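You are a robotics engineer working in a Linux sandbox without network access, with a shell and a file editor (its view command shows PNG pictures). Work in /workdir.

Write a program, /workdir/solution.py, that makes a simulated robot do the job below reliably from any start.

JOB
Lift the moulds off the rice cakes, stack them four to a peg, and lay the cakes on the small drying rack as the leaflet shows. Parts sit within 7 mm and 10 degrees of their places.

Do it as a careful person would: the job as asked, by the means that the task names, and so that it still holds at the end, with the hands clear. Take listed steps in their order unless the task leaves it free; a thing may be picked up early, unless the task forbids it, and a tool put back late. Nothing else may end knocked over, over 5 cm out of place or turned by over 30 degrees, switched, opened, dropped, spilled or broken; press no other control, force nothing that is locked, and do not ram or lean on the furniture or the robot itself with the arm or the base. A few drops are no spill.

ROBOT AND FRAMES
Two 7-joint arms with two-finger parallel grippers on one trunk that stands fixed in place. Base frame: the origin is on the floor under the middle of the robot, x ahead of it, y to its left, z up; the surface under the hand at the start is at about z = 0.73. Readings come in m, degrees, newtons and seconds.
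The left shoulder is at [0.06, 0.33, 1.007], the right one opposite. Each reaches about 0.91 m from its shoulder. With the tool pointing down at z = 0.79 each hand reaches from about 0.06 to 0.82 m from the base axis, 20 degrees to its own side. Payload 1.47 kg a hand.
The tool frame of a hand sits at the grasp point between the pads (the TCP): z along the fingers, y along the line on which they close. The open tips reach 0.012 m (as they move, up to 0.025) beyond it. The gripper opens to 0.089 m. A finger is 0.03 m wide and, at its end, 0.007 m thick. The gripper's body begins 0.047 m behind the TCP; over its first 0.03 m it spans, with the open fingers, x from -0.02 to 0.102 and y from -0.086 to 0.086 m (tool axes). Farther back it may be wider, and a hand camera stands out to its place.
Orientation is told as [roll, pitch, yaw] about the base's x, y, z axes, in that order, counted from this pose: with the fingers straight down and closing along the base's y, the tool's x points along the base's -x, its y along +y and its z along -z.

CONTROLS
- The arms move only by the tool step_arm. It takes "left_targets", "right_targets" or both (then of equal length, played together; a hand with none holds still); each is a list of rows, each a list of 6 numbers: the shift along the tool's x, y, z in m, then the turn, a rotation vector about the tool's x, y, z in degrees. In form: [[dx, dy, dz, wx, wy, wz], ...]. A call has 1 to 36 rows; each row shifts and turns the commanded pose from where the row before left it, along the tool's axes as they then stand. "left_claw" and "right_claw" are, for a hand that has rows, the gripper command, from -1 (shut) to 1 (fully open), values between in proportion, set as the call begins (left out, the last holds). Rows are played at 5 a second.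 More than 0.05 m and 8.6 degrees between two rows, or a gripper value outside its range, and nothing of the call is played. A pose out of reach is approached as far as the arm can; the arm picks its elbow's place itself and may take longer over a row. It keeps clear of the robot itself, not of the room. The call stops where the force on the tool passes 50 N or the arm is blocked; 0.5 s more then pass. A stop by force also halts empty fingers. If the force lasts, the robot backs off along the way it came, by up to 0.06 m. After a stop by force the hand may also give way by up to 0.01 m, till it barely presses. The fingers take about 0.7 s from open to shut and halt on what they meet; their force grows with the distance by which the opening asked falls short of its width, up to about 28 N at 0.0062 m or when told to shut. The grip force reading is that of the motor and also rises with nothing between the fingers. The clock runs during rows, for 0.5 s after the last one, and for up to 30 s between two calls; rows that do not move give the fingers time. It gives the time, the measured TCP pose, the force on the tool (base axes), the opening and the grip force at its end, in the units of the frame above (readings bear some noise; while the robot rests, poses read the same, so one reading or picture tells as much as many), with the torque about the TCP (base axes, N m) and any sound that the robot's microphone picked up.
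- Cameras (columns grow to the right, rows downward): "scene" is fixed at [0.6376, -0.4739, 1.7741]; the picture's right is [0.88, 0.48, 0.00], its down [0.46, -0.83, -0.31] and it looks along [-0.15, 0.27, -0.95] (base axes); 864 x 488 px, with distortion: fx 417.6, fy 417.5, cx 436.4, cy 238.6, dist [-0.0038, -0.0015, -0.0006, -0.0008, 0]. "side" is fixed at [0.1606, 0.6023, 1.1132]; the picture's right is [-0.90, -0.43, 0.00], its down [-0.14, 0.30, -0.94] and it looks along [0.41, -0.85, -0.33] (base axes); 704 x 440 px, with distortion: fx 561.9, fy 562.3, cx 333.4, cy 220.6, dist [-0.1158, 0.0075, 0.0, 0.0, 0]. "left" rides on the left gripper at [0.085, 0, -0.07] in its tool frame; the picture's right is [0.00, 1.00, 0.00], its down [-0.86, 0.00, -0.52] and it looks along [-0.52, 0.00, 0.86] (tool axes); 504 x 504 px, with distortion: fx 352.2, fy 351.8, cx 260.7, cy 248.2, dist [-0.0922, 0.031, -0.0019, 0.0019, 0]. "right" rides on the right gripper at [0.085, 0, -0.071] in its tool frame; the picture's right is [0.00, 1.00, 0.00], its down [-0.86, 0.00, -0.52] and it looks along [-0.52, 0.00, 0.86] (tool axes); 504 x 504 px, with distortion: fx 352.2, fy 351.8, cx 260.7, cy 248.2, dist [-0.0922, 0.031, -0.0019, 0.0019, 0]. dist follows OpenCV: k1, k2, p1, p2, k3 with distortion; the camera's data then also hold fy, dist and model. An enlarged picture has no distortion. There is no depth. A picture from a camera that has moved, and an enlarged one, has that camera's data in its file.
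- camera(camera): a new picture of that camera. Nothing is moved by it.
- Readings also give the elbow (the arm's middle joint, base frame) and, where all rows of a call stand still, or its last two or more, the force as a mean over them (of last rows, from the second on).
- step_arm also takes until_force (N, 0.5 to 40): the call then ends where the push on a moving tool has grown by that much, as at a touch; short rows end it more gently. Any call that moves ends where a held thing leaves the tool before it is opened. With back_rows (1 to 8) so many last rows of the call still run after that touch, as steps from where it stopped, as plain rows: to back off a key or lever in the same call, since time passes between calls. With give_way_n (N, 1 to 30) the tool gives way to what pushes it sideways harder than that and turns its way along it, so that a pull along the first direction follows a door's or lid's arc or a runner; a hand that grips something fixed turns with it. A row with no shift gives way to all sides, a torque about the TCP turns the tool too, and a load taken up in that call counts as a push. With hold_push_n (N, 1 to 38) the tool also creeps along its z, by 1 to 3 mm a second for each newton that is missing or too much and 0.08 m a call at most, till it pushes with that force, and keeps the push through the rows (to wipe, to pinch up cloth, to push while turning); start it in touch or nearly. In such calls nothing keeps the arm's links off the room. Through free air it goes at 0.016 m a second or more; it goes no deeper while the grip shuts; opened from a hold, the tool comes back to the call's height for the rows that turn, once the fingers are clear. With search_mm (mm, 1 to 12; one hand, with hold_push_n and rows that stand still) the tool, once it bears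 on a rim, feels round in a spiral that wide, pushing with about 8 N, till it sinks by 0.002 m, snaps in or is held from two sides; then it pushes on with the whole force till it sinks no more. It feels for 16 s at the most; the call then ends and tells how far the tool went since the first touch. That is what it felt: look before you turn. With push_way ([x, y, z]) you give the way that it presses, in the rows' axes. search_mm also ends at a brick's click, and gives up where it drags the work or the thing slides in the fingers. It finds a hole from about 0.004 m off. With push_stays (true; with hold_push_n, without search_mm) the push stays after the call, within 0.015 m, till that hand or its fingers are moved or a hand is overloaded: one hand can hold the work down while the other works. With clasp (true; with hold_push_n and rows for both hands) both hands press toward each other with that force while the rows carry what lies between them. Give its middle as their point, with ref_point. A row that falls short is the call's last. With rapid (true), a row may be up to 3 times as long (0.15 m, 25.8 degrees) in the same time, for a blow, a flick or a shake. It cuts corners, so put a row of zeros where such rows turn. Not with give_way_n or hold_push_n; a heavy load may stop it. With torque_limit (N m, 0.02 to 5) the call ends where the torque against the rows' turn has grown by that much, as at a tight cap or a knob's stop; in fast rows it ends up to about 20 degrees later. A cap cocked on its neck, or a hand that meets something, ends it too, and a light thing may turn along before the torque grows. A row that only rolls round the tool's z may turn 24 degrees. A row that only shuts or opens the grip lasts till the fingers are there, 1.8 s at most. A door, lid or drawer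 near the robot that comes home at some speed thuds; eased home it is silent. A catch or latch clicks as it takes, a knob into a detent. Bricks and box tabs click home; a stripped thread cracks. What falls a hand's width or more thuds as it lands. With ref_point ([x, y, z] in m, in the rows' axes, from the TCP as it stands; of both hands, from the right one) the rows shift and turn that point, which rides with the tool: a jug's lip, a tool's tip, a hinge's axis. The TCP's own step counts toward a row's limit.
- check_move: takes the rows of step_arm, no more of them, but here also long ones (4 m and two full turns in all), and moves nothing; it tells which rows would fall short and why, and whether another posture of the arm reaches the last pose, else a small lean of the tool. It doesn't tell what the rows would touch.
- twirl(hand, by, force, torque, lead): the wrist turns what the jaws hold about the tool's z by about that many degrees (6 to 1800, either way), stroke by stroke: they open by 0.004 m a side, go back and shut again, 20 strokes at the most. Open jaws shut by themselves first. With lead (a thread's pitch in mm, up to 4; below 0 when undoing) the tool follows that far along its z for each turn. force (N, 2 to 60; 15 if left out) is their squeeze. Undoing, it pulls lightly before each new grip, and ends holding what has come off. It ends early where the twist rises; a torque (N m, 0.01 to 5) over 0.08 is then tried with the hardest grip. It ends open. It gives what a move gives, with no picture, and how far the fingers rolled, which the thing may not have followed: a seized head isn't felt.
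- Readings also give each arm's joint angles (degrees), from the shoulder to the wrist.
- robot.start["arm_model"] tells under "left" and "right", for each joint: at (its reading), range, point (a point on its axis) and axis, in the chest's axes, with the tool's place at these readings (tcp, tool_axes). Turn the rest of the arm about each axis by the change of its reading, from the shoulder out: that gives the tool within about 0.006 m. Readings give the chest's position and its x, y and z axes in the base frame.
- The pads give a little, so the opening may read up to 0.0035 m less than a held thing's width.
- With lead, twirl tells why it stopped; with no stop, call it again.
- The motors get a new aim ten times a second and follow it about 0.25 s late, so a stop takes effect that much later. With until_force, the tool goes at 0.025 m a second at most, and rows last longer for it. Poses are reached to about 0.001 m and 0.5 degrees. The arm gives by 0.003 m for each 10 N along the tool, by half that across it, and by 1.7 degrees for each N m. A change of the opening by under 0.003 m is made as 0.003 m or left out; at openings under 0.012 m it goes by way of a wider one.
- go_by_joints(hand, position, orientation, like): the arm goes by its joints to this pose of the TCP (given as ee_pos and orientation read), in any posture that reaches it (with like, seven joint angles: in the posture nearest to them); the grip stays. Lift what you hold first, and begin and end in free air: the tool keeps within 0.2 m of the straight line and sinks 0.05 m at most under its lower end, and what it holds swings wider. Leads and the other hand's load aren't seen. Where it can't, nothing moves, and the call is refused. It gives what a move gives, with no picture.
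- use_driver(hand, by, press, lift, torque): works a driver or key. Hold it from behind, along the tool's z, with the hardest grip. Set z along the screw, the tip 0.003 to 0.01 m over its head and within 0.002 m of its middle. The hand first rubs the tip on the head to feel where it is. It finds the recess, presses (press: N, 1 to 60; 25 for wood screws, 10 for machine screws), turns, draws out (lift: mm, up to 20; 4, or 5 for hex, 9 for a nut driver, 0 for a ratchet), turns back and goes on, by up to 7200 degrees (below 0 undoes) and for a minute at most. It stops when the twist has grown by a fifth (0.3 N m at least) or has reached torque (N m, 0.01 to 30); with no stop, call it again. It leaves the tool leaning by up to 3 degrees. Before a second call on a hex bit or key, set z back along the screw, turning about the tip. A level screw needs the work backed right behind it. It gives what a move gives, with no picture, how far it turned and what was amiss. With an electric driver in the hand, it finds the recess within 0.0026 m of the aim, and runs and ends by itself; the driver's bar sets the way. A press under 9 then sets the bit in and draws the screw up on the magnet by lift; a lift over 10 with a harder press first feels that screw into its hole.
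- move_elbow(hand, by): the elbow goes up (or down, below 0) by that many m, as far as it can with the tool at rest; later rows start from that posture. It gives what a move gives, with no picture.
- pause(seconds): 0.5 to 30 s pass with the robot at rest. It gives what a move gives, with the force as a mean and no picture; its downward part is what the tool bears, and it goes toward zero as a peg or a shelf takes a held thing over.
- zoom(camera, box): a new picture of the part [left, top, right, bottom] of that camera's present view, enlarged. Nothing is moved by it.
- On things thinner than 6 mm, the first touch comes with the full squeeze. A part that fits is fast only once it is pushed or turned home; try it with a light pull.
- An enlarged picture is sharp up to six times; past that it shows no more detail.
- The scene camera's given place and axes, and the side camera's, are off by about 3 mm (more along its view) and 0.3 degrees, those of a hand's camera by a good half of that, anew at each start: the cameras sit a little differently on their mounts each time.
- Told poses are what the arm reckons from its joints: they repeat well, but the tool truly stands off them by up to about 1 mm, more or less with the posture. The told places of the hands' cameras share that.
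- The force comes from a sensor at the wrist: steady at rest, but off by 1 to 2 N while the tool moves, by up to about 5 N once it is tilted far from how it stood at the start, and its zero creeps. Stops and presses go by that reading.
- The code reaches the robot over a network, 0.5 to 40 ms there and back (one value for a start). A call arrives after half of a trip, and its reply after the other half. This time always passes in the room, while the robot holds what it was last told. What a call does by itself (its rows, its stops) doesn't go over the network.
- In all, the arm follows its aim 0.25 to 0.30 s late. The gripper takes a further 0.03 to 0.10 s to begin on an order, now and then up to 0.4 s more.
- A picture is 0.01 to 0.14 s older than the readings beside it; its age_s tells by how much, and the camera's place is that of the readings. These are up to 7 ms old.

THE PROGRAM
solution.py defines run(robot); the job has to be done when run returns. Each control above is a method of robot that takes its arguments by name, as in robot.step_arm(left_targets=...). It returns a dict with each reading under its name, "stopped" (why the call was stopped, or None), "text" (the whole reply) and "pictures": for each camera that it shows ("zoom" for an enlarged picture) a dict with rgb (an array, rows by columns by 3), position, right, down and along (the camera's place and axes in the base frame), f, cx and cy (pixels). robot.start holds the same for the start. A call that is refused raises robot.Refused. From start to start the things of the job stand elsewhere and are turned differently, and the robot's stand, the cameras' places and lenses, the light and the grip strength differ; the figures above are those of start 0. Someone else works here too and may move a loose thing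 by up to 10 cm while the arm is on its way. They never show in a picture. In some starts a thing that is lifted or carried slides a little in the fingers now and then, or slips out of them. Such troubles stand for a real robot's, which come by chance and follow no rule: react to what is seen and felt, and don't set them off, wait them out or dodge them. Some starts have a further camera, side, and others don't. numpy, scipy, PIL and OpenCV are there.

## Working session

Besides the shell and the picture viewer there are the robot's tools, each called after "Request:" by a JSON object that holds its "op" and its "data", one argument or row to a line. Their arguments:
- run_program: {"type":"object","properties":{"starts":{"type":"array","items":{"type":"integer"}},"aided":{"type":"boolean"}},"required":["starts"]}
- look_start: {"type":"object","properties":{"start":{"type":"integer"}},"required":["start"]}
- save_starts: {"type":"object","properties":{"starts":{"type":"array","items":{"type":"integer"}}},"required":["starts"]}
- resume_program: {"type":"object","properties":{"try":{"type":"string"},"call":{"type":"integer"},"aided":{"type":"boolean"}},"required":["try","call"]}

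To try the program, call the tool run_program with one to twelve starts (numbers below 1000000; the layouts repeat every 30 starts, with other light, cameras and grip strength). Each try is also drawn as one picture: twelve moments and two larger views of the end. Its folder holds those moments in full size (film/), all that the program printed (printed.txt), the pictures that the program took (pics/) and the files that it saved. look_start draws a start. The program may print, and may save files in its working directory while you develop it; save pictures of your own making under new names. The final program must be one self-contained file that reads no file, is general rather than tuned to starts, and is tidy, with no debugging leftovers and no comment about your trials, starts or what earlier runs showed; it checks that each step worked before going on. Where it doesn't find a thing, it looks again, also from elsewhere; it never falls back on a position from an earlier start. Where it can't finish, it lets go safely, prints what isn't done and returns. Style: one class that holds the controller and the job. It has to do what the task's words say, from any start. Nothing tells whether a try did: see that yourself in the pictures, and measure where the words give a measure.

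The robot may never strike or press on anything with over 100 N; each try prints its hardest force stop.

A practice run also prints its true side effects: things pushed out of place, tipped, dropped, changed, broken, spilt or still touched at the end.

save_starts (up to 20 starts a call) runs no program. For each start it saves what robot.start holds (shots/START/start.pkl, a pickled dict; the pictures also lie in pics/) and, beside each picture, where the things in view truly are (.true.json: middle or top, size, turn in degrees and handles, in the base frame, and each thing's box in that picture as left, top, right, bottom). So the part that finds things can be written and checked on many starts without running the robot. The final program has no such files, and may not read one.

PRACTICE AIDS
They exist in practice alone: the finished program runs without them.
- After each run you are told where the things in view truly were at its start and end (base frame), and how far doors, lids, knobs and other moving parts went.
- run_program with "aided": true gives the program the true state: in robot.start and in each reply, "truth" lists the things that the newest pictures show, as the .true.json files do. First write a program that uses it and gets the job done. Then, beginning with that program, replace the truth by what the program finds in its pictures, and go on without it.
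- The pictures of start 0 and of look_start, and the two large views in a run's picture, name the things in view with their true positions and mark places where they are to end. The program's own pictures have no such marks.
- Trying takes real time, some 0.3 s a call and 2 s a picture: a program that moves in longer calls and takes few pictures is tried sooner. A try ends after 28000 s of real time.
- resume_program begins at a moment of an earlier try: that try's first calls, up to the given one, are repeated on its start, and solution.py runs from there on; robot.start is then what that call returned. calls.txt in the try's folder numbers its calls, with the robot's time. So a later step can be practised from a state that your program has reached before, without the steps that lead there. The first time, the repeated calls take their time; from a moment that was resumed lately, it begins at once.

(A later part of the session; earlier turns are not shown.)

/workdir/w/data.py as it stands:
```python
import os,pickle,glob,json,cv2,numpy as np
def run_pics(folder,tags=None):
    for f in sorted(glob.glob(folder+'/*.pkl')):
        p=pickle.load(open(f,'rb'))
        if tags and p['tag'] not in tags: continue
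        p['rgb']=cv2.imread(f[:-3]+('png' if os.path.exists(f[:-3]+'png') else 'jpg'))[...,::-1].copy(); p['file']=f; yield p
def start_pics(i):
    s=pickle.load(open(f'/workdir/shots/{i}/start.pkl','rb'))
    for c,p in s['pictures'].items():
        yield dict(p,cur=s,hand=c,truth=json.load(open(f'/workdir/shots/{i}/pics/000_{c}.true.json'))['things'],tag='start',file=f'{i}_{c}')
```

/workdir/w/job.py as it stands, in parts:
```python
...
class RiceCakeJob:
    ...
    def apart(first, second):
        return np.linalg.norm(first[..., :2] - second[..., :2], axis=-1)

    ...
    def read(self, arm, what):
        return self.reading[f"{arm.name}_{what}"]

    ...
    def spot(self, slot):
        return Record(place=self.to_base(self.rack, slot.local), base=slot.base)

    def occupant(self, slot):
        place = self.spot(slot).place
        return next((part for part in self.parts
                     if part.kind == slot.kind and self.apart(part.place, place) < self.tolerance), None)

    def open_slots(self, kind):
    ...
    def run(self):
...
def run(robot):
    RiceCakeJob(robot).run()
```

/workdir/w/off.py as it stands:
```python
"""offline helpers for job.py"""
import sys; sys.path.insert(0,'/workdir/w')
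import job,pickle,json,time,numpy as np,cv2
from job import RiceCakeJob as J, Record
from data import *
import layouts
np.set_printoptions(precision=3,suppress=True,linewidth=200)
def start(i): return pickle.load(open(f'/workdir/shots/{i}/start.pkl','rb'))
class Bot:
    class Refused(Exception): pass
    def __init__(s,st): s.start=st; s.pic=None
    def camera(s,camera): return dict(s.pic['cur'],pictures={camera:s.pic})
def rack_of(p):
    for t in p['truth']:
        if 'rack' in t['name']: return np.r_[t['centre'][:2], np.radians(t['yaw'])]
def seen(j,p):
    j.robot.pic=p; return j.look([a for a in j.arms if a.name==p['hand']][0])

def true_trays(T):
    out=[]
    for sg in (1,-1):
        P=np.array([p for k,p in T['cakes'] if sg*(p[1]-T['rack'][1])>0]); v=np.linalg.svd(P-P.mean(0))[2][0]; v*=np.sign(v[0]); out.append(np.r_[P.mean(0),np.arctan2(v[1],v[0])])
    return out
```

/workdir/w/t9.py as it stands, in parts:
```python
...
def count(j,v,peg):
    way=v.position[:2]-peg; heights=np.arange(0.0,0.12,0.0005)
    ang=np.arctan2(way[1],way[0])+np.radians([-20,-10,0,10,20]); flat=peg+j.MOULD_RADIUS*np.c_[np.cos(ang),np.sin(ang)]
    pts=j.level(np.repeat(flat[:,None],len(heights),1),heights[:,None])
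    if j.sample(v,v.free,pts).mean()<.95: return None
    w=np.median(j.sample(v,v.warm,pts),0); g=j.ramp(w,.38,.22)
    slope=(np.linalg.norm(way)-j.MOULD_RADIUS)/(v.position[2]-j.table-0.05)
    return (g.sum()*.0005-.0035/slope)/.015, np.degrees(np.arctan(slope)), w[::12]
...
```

Request:
{"op": "run_program", "data": {
  "starts": [15,12,23,1,2,4,5,6],
  "aided": true
}}

```text
start 15: the program ran to its end; ended at 944 s after 506 calls; force stops 0; side effects: none; picture: runs/019_start15/film.png
truly, at the start (base frame, m): small drying rack middle [0.511, -0.244, 0.776], turned -88.0 degrees; white rice cake middle [0.457, 0.172, 0.742], turned -96.0 degrees; pink rice cake middle [0.448, 0.086, 0.742], turned -29.0 degrees; black rice cake middle [0.542, 0.163, 0.742], turned 38.0 degrees; deep ring mould middle [0.542, 0.163, 0.74], turned -96.0 degrees; white rice cake middle [0.534, 0.078, 0.742], turned 105.0 degrees; deep ring mould middle [0.534, 0.078, 0.74], turned -96.0 degrees; pink rice cake middle [0.628, 0.155, 0.742], turned 172.0 degrees; deep ring mould middle [0.628, 0.155, 0.74], turned -96.0 degrees; black rice cake middle [0.619, 0.069, 0.742], turned -121.0 degrees; deep ring mould middle [0.619, 0.069, 0.74], turned -96.0 degrees; pink rice cake middle [0.452, -0.528, 0.742], turned -49.0 degrees; white rice cake middle [0.45, -0.614, 0.742], turned 18.0 degrees; white rice cake middle [0.538, -0.53, 0.742], turned 85.0 degrees; deep ring mould middle [0.538, -0.53, 0.74], turned -91.0 degrees; black rice cake middle [0.536, -0.616, 0.742], turned 152.0 degrees
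truly, at the end (base frame, m): small drying rack middle [0.511, -0.244, 0.776], turned -88.0 degrees; white rice cake middle [0.407, -0.212, 0.753], turned -96.0 degrees; pink rice cake middle [0.477, -0.211, 0.753], turned -27.0 degrees; black rice cake middle [0.548, -0.347, 0.753], turned 5.0 degrees; deep ring mould middle [0.623, -0.312, 0.756], turned -102.0 degrees; white rice cake middle [0.408, -0.142, 0.753], turned 108.0 degrees; deep ring mould middle [0.624, -0.311, 0.801], turned -97.0 degrees; pink rice cake middle [0.474, -0.141, 0.753], turned 149.0 degrees; deep ring mould middle [0.62, -0.171, 0.756], turned -105.0 degrees; black rice cake middle [0.544, -0.209, 0.753], turned -127.0 degrees; deep ring mould middle [0.624, -0.312, 0.771], turned -107.0 degrees; pink rice cake middle [0.481, -0.277, 0.753], turned 101.0 degrees; white rice cake middle [0.409, -0.282, 0.753], turned -7.0 degrees; white rice cake middle [0.412, -0.351, 0.753], turned 43.0 degrees; deep ring mould middle [0.619, -0.173, 0.786], turned -89.0 degrees; black rice cake middle [0.547, -0.278, 0.753], turned 108.0 degrees
All moulds are stacked and all cakes laid out.

start 12: the program ran to its end; ended at 1007 s after 541 calls; force stops 0; side effects: none; picture: runs/019_start12/film.png
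truly, at the start (base frame, m): small drying rack middle [0.631, -0.258, 0.776], turned -88.0 degrees; white rice cake middle [0.466, 0.097, 0.742], turned -91.0 degrees; pink rice cake middle [0.464, 0.011, 0.742], turned -24.0 degrees; black rice cake middle [0.552, 0.095, 0.742], turned 43.0 degrees; deep ring mould middle [0.552, 0.095, 0.74], turned -91.0 degrees; white rice cake middle [0.55, 0.009, 0.742], turned 110.0 degrees; deep ring mould middle [0.55, 0.009, 0.74], turned -91.0 degrees; pink rice cake middle [0.638, 0.094, 0.742], turned 177.0 degrees; deep ring mould middle [0.638, 0.094, 0.74], turned -91.0 degrees; black rice cake middle [0.636, 0.008, 0.742], turned -116.0 degrees; deep ring mould middle [0.636, 0.008, 0.74], turned -91.0 degrees; pink rice cake middle [0.523, -0.513, 0.742], turned -49.0 degrees; white rice cake middle [0.522, -0.599, 0.742], turned 18.0 degrees; white rice cake middle [0.609, -0.514, 0.742], turned 85.0 degrees; deep ring mould middle [0.609, -0.514, 0.74], turned -91.0 degrees; black rice cake middle [0.608, -0.6, 0.742], turned 152.0 degrees
truly, at the end (base frame, m): small drying rack middle [0.631, -0.258, 0.776], turned -88.0 degrees; white rice cake middle [0.527, -0.296, 0.753], turned -111.0 degrees; pink rice cake middle [0.598, -0.292, 0.753], turned -24.0 degrees; black rice cake middle [0.662, -0.15, 0.753], turned 37.0 degrees; deep ring mould middle [0.738, -0.184, 0.801], turned -94.0 degrees; white rice cake middle [0.531, -0.365, 0.753], turned 63.0 degrees; deep ring mould middle [0.744, -0.326, 0.801], turned -88.0 degrees; pink rice cake middle [0.593, -0.154, 0.753], turned 180.0 degrees; deep ring mould middle [0.738, -0.183, 0.756], turned -92.0 degrees; black rice cake middle [0.668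, -0.36, 0.753], turned -67.0 degrees; deep ring mould middle [0.738, -0.183, 0.771], turned -95.0 degrees; pink rice cake middle [0.6, -0.363, 0.753], turned -39.0 degrees; white rice cake middle [0.523, -0.157, 0.753], turned -29.0 degrees; white rice cake middle [0.525, -0.226, 0.753], turned 63.0 degrees; deep ring mould middle [0.744, -0.323, 0.756], turned -95.0 degrees; black rice cake middle [0.663, -0.222, 0.753], turned 122.0 degrees
All moulds are stacked and all cakes laid out.

start 23: the program ran to its end; ended at 986 s after 551 calls; force stops 0; side effects: none; picture: runs/019_start23/film.png
truly, at the start (base frame, m): small drying rack middle [0.429, -0.163, 0.776], turned -93.0 degrees; white rice cake middle [0.31, 0.19, 0.742], turned -86.0 degrees; pink rice cake middle [0.315, 0.104, 0.742], turned -19.0 degrees; black rice cake middle [0.396, 0.196, 0.742], turned 48.0 degrees; deep ring mould middle [0.396, 0.196, 0.74], turned -86.0 degrees; white rice cake middle [0.401, 0.11, 0.742], turned 115.0 degrees; deep ring mould middle [0.401, 0.11, 0.74], turned -86.0 degrees; pink rice cake middle [0.482, 0.201, 0.742], turned -178.0 degrees; deep ring mould middle [0.482, 0.201, 0.74], turned -86.0 degrees; black rice cake middle [0.487, 0.115, 0.742], turned -111.0 degrees; deep ring mould middle [0.487, 0.115, 0.74], turned -86.0 degrees; pink rice cake middle [0.358, -0.438, 0.742], turned -57.0 degrees; white rice cake middle [0.345, -0.523, 0.742], turned 10.0 degrees; white rice cake middle [0.443, -0.452, 0.742], turned 77.0 degrees; deep ring mould middle [0.443, -0.452, 0.74], turned -99.0 degrees; black rice cake middle [0.43, -0.537, 0.742], turned 144.0 degrees
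truly, at the end (base frame, m): small drying rack middle [0.429, -0.163, 0.776], turned -93.0 degrees; white rice cake middle [0.32, -0.26, 0.753], turned -90.0 degrees; pink rice cake middle [0.396, -0.123, 0.753], turned 60.0 degrees; black rice cake middle [0.469, -0.06, 0.753], turned 50.0 degrees; deep ring mould middle [0.535, -0.241, 0.771], turned -91.0 degrees; white rice cake middle [0.328, -0.12, 0.753], turned 147.0 degrees; deep ring mould middle [0.543, -0.099, 0.801], turned -83.0 degrees; pink rice cake middle [0.392, -0.195, 0.753], turned 178.0 degrees; deep ring mould middle [0.544, -0.099, 0.756], turned -75.0 degrees; black rice cake middle [0.463, -0.2, 0.753], turned -100.0 degrees; deep ring mould middle [0.544, -0.099, 0.771], turned -85.0 degrees; pink rice cake middle [0.388, -0.265, 0.753], turned -81.0 degrees; white rice cake middle [0.332, -0.051, 0.753], turned 7.0 degrees; white rice cake middle [0.322, -0.191, 0.753], turned 54.0 degrees; deep ring mould middle [0.536, -0.239, 0.786], turned -106.0 degrees; black rice cake middle [0.465, -0.129, 0.753], turned 110.0 degrees
All moulds are stacked and all cakes laid out.

start 1: the program ran to its end; ended at 1294 s after 601 calls; force stops 0; side effects: none; picture: runs/019_start1/film.png
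truly, at the start (base frame, m): small drying rack middle [0.487, -0.229, 0.776], turned -79.0 degrees; white rice cake middle [0.352, 0.151, 0.742], turned -78.0 degrees; pink rice cake middle [0.37, 0.067, 0.742], turned -11.0 degrees; black rice cake middle [0.436, 0.169, 0.742], turned 56.0 degrees; deep ring mould middle [0.436, 0.169, 0.74], turned -78.0 degrees; white rice cake middle [0.454, 0.085, 0.742], turned 123.0 degrees; deep ring mould middle [0.454, 0.085, 0.74], turned -78.0 degrees; pink rice cake middle [0.52, 0.187, 0.742], turned -170.0 degrees; deep ring mould middle [0.52, 0.187, 0.74], turned -78.0 degrees; black rice cake middle [0.538, 0.103, 0.742], turned -103.0 degrees; deep ring mould middle [0.538, 0.103, 0.74], turned -78.0 degrees; pink rice cake middle [0.361, -0.526, 0.742], turned -50.0 degrees; white rice cake middle [0.357, -0.612, 0.742], turned 17.0 degrees; white rice cake middle [0.447, -0.53, 0.742], turned 84.0 degrees; deep ring mould middle [0.447, -0.53, 0.74], turned -92.0 degrees; black rice cake middle [0.443, -0.616, 0.742], turned 151.0 degrees
truly, at the end (base frame, m): small drying rack middle [0.487, -0.229, 0.776], turned -79.0 degrees; white rice cake middle [0.406, -0.351, 0.753], turned -80.0 degrees; pink rice cake middle [0.472, -0.339, 0.753], turned -4.0 degrees; black rice cake middle [0.513, -0.189, 0.753], turned 28.0 degrees; deep ring mould middle [0.608, -0.277, 0.756], turned -79.0 degrees; white rice cake middle [0.379, -0.214, 0.753], turned 96.0 degrees; deep ring mould middle [0.581, -0.139, 0.771], turned 146.0 degrees; pink rice cake middle [0.432, -0.134, 0.753], turned -169.0 degrees; deep ring mould middle [0.582, -0.139, 0.801], turned -80.0 degrees; black rice cake middle [0.501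, -0.121, 0.753], turned -105.0 degrees; deep ring mould middle [0.582, -0.14, 0.786], turned -77.0 degrees; pink rice cake middle [0.446, -0.202, 0.753], turned -51.0 degrees; white rice cake middle [0.366, -0.145, 0.753], turned 15.0 degrees; white rice cake middle [0.392, -0.284, 0.753], turned 65.0 degrees; deep ring mould middle [0.581, -0.14, 0.756], turned -91.0 degrees; black rice cake middle [0.541, -0.326, 0.753], turned 151.0 degrees
All moulds are stacked and all cakes laid out.

start 2: the program ran to its end; ended at 1089 s after 553 calls; force stops 0; side effects: none; picture: runs/019_start2/film.png
truly, at the start (base frame, m): small drying rack middle [0.546, -0.197, 0.776], turned -93.0 degrees; white rice cake middle [0.411, 0.153, 0.742], turned -80.0 degrees; pink rice cake middle [0.426, 0.068, 0.742], turned -13.0 degrees; black rice cake middle [0.496, 0.168, 0.742], turned 54.0 degrees; deep ring mould middle [0.496, 0.168, 0.74], turned -80.0 degrees; white rice cake middle [0.51, 0.083, 0.742], turned 121.0 degrees; deep ring mould middle [0.51, 0.083, 0.74], turned -80.0 degrees; pink rice cake middle [0.581, 0.182, 0.742], turned -172.0 degrees; deep ring mould middle [0.581, 0.182, 0.74], turned -80.0 degrees; black rice cake middle [0.595, 0.097, 0.742], turned -105.0 degrees; deep ring mould middle [0.595, 0.097, 0.74], turned -80.0 degrees; pink rice cake middle [0.444, -0.504, 0.742], turned -48.0 degrees; white rice cake middle [0.444, -0.59, 0.742], turned 19.0 degrees; white rice cake middle [0.53, -0.503, 0.742], turned 86.0 degrees; deep ring mould middle [0.53, -0.503, 0.74], turned -90.0 degrees; black rice cake middle [0.53, -0.589, 0.742], turned 153.0 degrees
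truly, at the end (base frame, m): small drying rack middle [0.546, -0.197, 0.776], turned -93.0 degrees; white rice cake middle [0.449, -0.088, 0.753], turned -48.0 degrees; pink rice cake middle [0.514, -0.16, 0.753], turned -7.0 degrees; black rice cake middle [0.581, -0.234, 0.753], turned 69.0 degrees; deep ring mould middle [0.66, -0.133, 0.786], turned 137.0 degrees; white rice cake middle [0.44, -0.228, 0.753], turned 78.0 degrees; deep ring mould middle [0.652, -0.273, 0.801], turned -80.0 degrees; pink rice cake middle [0.517, -0.091, 0.753], turned -169.0 degrees; deep ring mould middle [0.652, -0.272, 0.756], turned -104.0 degrees; black rice cake middle [0.587, -0.094, 0.753], turned -74.0 degrees; deep ring mould middle [0.659, -0.131, 0.756], turned -87.0 degrees; pink rice cake middle [0.506, -0.3, 0.753], turned -35.0 degrees; white rice cake middle [0.445, -0.156, 0.753], turned -6.0 degrees; white rice cake middle [0.437, -0.296, 0.753], turned 36.0 degrees; deep ring mould middle [0.653, -0.273, 0.786], turned -94.0 degrees; black rice cake middle [0.582, -0.164, 0.753], turned 118.0 degrees
All moulds are stacked and all cakes laid out.

start 4: the program ran to its end; ended at 979 s after 564 calls; force stops 0; side effects: none; picture: runs/019_start4/film.png
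truly, at the start (base frame, m): small drying rack middle [0.375, -0.232, 0.776], turned 96.0 degrees; white rice cake middle [0.298, 0.157, 0.742], turned -87.0 degrees; pink rice cake middle [0.303, 0.071, 0.742], turned -20.0 degrees; black rice cake middle [0.384, 0.162, 0.742], turned 47.0 degrees; deep ring mould middle [0.384, 0.162, 0.74], turned -87.0 degrees; white rice cake middle [0.389, 0.076, 0.742], turned 114.0 degrees; deep ring mould middle [0.389, 0.076, 0.74], turned -87.0 degrees; pink rice cake middle [0.47, 0.167, 0.742], turned -179.0 degrees; deep ring mould middle [0.47, 0.167, 0.74], turned -87.0 degrees; black rice cake middle [0.475, 0.081, 0.742], turned -112.0 degrees; deep ring mould middle [0.475, 0.081, 0.74], turned -87.0 degrees; pink rice cake middle [0.299, -0.496, 0.742], turned -47.0 degrees; white rice cake middle [0.3, -0.582, 0.742], turned 20.0 degrees; white rice cake middle [0.385, -0.495, 0.742], turned 87.0 degrees; deep ring mould middle [0.385, -0.495, 0.74], turned -89.0 degrees; black rice cake middle [0.386, -0.581, 0.742], turned 154.0 degrees
truly, at the end (base frame, m): small drying rack middle [0.375, -0.232, 0.776], turned 96.0 degrees; white rice cake middle [0.466, -0.116, 0.753], turned -128.0 degrees; pink rice cake middle [0.406, -0.194, 0.753], turned -21.0 degrees; black rice cake middle [0.344, -0.27, 0.753], turned 33.0 degrees; deep ring mould middle [0.273, -0.314, 0.771], turned -101.0 degrees; white rice cake middle [0.482, -0.254, 0.753], turned 145.0 degrees; deep ring mould middle [0.273, -0.315, 0.786], turned -98.0 degrees; pink rice cake middle [0.398, -0.124, 0.753], turned 169.0 degrees; deep ring mould middle [0.274, -0.315, 0.756], turned -96.0 degrees; black rice cake middle [0.352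, -0.34, 0.753], turned -24.0 degrees; deep ring mould middle [0.274, -0.314, 0.801], turned -90.0 degrees; pink rice cake middle [0.424, -0.334, 0.753], turned 46.0 degrees; white rice cake middle [0.492, -0.324, 0.753], turned 74.0 degrees; white rice cake middle [0.474, -0.187, 0.753], turned 63.0 degrees; deep ring mould middle [0.258, -0.176, 0.756], turned -91.0 degrees; black rice cake middle [0.332, -0.131, 0.753], turned 22.0 degrees
All moulds are stacked and all cakes laid out.

start 5: the program ran to its end; ended at 810 s after 464 calls; force stops 0; side effects: none; picture: runs/019_start5/film.png
truly, at the start (base frame, m): small drying rack middle [0.456, -0.126, 0.776], turned -99.0 degrees; white rice cake middle [0.451, 0.261, 0.742], turned -100.0 degrees; pink rice cake middle [0.436, 0.176, 0.742], turned -33.0 degrees; black rice cake middle [0.536, 0.246, 0.742], turned 34.0 degrees; deep ring mould middle [0.536, 0.246, 0.74], turned -100.0 degrees; white rice cake middle [0.521, 0.161, 0.742], turned 101.0 degrees; deep ring mould middle [0.521, 0.161, 0.74], turned -100.0 degrees; pink rice cake middle [0.62, 0.231, 0.742], turned 168.0 degrees; deep ring mould middle [0.62, 0.231, 0.74], turned -100.0 degrees; black rice cake middle [0.606, 0.147, 0.742], turned -125.0 degrees; deep ring mould middle [0.606, 0.147, 0.74], turned -100.0 degrees; pink rice cake middle [0.394, -0.402, 0.742], turned -57.0 degrees; white rice cake middle [0.381, -0.487, 0.742], turned 10.0 degrees; white rice cake middle [0.479, -0.416, 0.742], turned 77.0 degrees; deep ring mould middle [0.479, -0.416, 0.74], turned -99.0 degrees; black rice cake middle [0.465, -0.5, 0.742], turned 144.0 degrees
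truly, at the end (base frame, m): small drying rack middle [0.456, -0.126, 0.776], turned -99.0 degrees; white rice cake middle [0.338, -0.213, 0.753], turned -100.0 degrees; pink rice cake middle [0.406, -0.224, 0.753], turned -24.0 degrees; black rice cake middle [0.507, -0.029, 0.753], turned 22.0 degrees; deep ring mould middle [0.576, -0.076, 0.801], turned -99.0 degrees; white rice cake middle [0.348, -0.143, 0.753], turned 72.0 degrees; deep ring mould middle [0.553, -0.212, 0.786], turned -103.0 degrees; pink rice cake middle [0.428, -0.086, 0.753], turned 167.0 degrees; deep ring mould middle [0.574, -0.074, 0.756], turned -112.0 degrees; black rice cake middle [0.484, -0.167, 0.753], turned -164.0 degrees; deep ring mould middle [0.554, -0.212, 0.771], turned -97.0 degrees; pink rice cake middle [0.416, -0.154, 0.753], turned -57.0 degrees; white rice cake middle [0.371, -0.005, 0.753], turned -68.0 degrees; white rice cake middle [0.361, -0.073, 0.753], turned 53.0 degrees; deep ring mould middle [0.576, -0.076, 0.786], turned -99.0 degrees; black rice cake middle [0.496, -0.097, 0.753], turned 113.0 degrees
All moulds are stacked and all cakes laid out.

start 6: the program ran to its end; ended at 1243 s after 547 calls; force stops 0; side effects: none; picture: runs/019_start6/film.png
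truly, at the start (base frame, m): small drying rack middle [0.511, -0.223, 0.776], turned -170.0 degrees; white rice cake middle [0.41, 0.149, 0.742], turned -90.0 degrees; pink rice cake middle [0.409, 0.063, 0.742], turned -23.0 degrees; black rice cake middle [0.496, 0.149, 0.742], turned 44.0 degrees; deep ring mould middle [0.496, 0.149, 0.74], turned -90.0 degrees; white rice cake middle [0.495, 0.063, 0.742], turned 111.0 degrees; deep ring mould middle [0.495, 0.063, 0.74], turned -90.0 degrees; pink rice cake middle [0.582, 0.149, 0.742], turned 178.0 degrees; deep ring mould middle [0.582, 0.149, 0.74], turned -90.0 degrees; black rice cake middle [0.581, 0.063, 0.742], turned -115.0 degrees; deep ring mould middle [0.581, 0.063, 0.74], turned -90.0 degrees; pink rice cake middle [0.47, -0.527, 0.742], turned -44.0 degrees; white rice cake middle [0.476, -0.613, 0.742], turned 23.0 degrees; white rice cake middle [0.556, -0.521, 0.742], turned 90.0 degrees; deep ring mould middle [0.556, -0.521, 0.74], turned -86.0 degrees; black rice cake middle [0.562, -0.607, 0.742], turned 157.0 degrees
truly, at the end (base frame, m): small drying rack middle [0.511, -0.223, 0.776], turned -170.0 degrees; white rice cake middle [0.391, -0.138, 0.753], turned -84.0 degrees; pink rice cake middle [0.54, -0.181, 0.753], turned -23.0 degrees; black rice cake middle [0.414, -0.275, 0.753], turned 35.0 degrees; deep ring mould middle [0.6, -0.319, 0.771], turned -93.0 degrees; white rice cake middle [0.46, -0.126, 0.753], turned 111.0 degrees; deep ring mould middle [0.601, -0.319, 0.786], turned -94.0 degrees; pink rice cake middle [0.608, -0.17, 0.753], turned -178.0 degrees; deep ring mould middle [0.463, -0.343, 0.756], turned -89.0 degrees; black rice cake middle [0.483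, -0.264, 0.753], turned -90.0 degrees; deep ring mould middle [0.6, -0.318, 0.756], turned -104.0 degrees; pink rice cake middle [0.403, -0.207, 0.753], turned -96.0 degrees; white rice cake middle [0.528, -0.114, 0.753], turned 60.0 degrees; white rice cake middle [0.597, -0.102, 0.753], turned 88.0 degrees; deep ring mould middle [0.599, -0.32, 0.801], turned -86.0 degrees; black rice cake middle [0.621, -0.238, 0.753], turned 165.0 degrees
All moulds are stacked and all cakes laid out.
```

```bash
cd /workdir; for d in runs/019_start*; do echo "$(basename $d) transfers $(grep -c TRANSFER $d/log.txt) drops $(grep -c DROP $d/log.txt) clear $(grep -c 'plan_clearing -> True' $d/log.txt) failed picks $(grep -c 'pick -> False' $d/log.txt) failed deliver $(grep -c 'deliver -> False' $d/log.txt) search $(grep -c SEARCH $d/log.txt) inspect $(grep -c INSPECT $d/log.txt)"; done; cat w/acc.py
```

```text
019_start1 transfers 31 drops 5 clear 4 failed picks 2 failed deliver 1 search 6 inspect 1
019_start12 transfers 27 drops 5 clear 2 failed picks 0 failed deliver 0 search 4 inspect 1
019_start15 transfers 27 drops 4 clear 3 failed picks 3 failed deliver 0 search 4 inspect 1
019_start2 transfers 27 drops 5 clear 2 failed picks 1 failed deliver 0 search 6 inspect 1
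019_start23 transfers 27 drops 5 clear 2 failed picks 0 failed deliver 0 search 5 inspect 1
019_start4 transfers 27 drops 5 clear 2 failed picks 0 failed deliver 0 search 5 inspect 2
019_start5 transfers 22 drops 1 clear 1 failed picks 0 failed deliver 0 search 1 inspect 1
019_start6 transfers 26 drops 5 clear 1 failed picks 0 failed deliver 1 search 6 inspect 1
import sys,re,glob,numpy as np
np.set_printoptions(precision=1,suppress=True,linewidth=200)
for d in sorted(glob.glob(f'/workdir/runs/{sys.argv[1]}_start*')):
    S,T=[],[]; c=[]
    for l in open(d+'/log.txt'):
        if 'RESULT' in l:
            a=[np.array(eval(x)) for x in re.findall(r'array\((\[.*?\])\)',l)]
            if len(a)==2: S.append(a[0]);T.append(a[1])
        if 'stack_in ->' in l: c.append(float(l.split('->')[1]))
    S,T,c=np.array(S),np.array(T),np.array(c); e=c-c.round()
    if len(S): print(d[-8:],'seen mean',S.mean(0),'max',np.linalg.norm(S,axis=1).max().round(1),'| true mean',T.mean(0),'max',np.linalg.norm(T,axis=1).max().round(1),'| true-seen',(T-S).mean(0),'sd',(T-S).std(0),'| count err %.2f %.2f n%d'%(e.min(),e.max(),len(c)))
```

```bash
cd /workdir/w; python - <<'E'
s=open('job.py').read()
a='''        place = self.spot(slot).place
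        return next((part for part in self.parts
                     if part.kind == slot.kind and self.apart(part.place, place) < self.tolerance), None)
'''
b='''        return next((part for part in self.parts if part.kind == slot.kind
                     and self.apart(part.place, self.spot(slot).place) < self.tolerance), None)
'''
assert s.count(a)==1; open('job.py','w').write(s.replace(a,b))
E
cat > u39.py <<'E'
"""give-up paths with a kinematic stand-in robot: blank pictures everywhere, or blank hand pictures only"""
from off import *
from scipy.spatial.transform import Rotation as R
import copy,warnings
class Fake:
    class Refused(Exception): pass
    def __init__(s,st,blank): s.start=st; s.r={k:v for k,v in st.items() if k!='pictures'}; s.blank=blank; s.n=0
    def ax(s,h): return R.from_euler('xyz',s.r[h+'_orientation'],degrees=True).as_matrix()*[-1,1,-1]
    def step_arm(s,**k):
        s.n+=1
        for h in ('left','right'):
            p,A=np.array(s.r[h+'_ee_pos']),s.ax(h)
            for row in k.get(h+'_targets',[]):
                assert np.linalg.norm(row[:3])<=.05 and np.linalg.norm(row[3:])<=8.6
                p=p+A@row[:3]; A=A@R.from_rotvec(row[3:],degrees=True).as_matrix()
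            s.r[h+'_ee_pos']=p.tolist(); s.r[h+'_orientation']=R.from_matrix(A*[-1,1,-1]).as_euler('xyz',degrees=True).tolist()
        return dict(s.r,stopped=None)
    def move_elbow(s,**k): return dict(s.r,stopped=None)
    pause=move_elbow
    def camera(s,camera):
        p=dict(s.start['pictures'][camera])
        if camera in s.blank: p['rgb']=np.full_like(p['rgb'],120)
        if camera in ('left','right'):
            A=s.ax(camera); p.update(position=s.r[camera+'_ee_pos']+A@[.085,0,-.07],right=A@[0,1,0],down=A@[-.855,0,-.519],along=A@[-.519,0,.855])
        return dict(s.r,stopped=None,pictures={camera:p})
for blank in (('left','right','scene','side'),('left','right')):
    f=Fake(start(0),blank); t=time.time(); job.run(f); print(blank,f.n,'calls',round(time.time()-t),'s',f.r['left_ee_pos'],f.r['right_ee_pos'])
E
python u39.py
```

```text
Not in place: 8 mould, 4 black, 4 pink, 4 white
('left', 'right', 'scene', 'side') 4 calls 1 s [0.36000062192450455, 0.24999986103437152, 1.0100002265847279] [0.3599996, -0.2500002000000001, 1.0100002]
Not in place: 8 mould, 4 black, 4 pink, 4 white
('left', 'right') 17 calls 4 s [0.4499997790826217, 0.45000035100148245, 1.0099998152604972] [0.3599996, -0.2500002000000001, 1.0100002]
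```

```bash
cd /workdir; cp w/job.py solution.py; cp w/job.py w/job_v5.py; python -m pyflakes solution.py 2>&1 | head; grep -c "truth\|open(" solution.py; md5sum solution.py
```

```text
python3.13: No module named pyflakes
0
2106c2cefc4cca9089dead1c76b84535  solution.py
```

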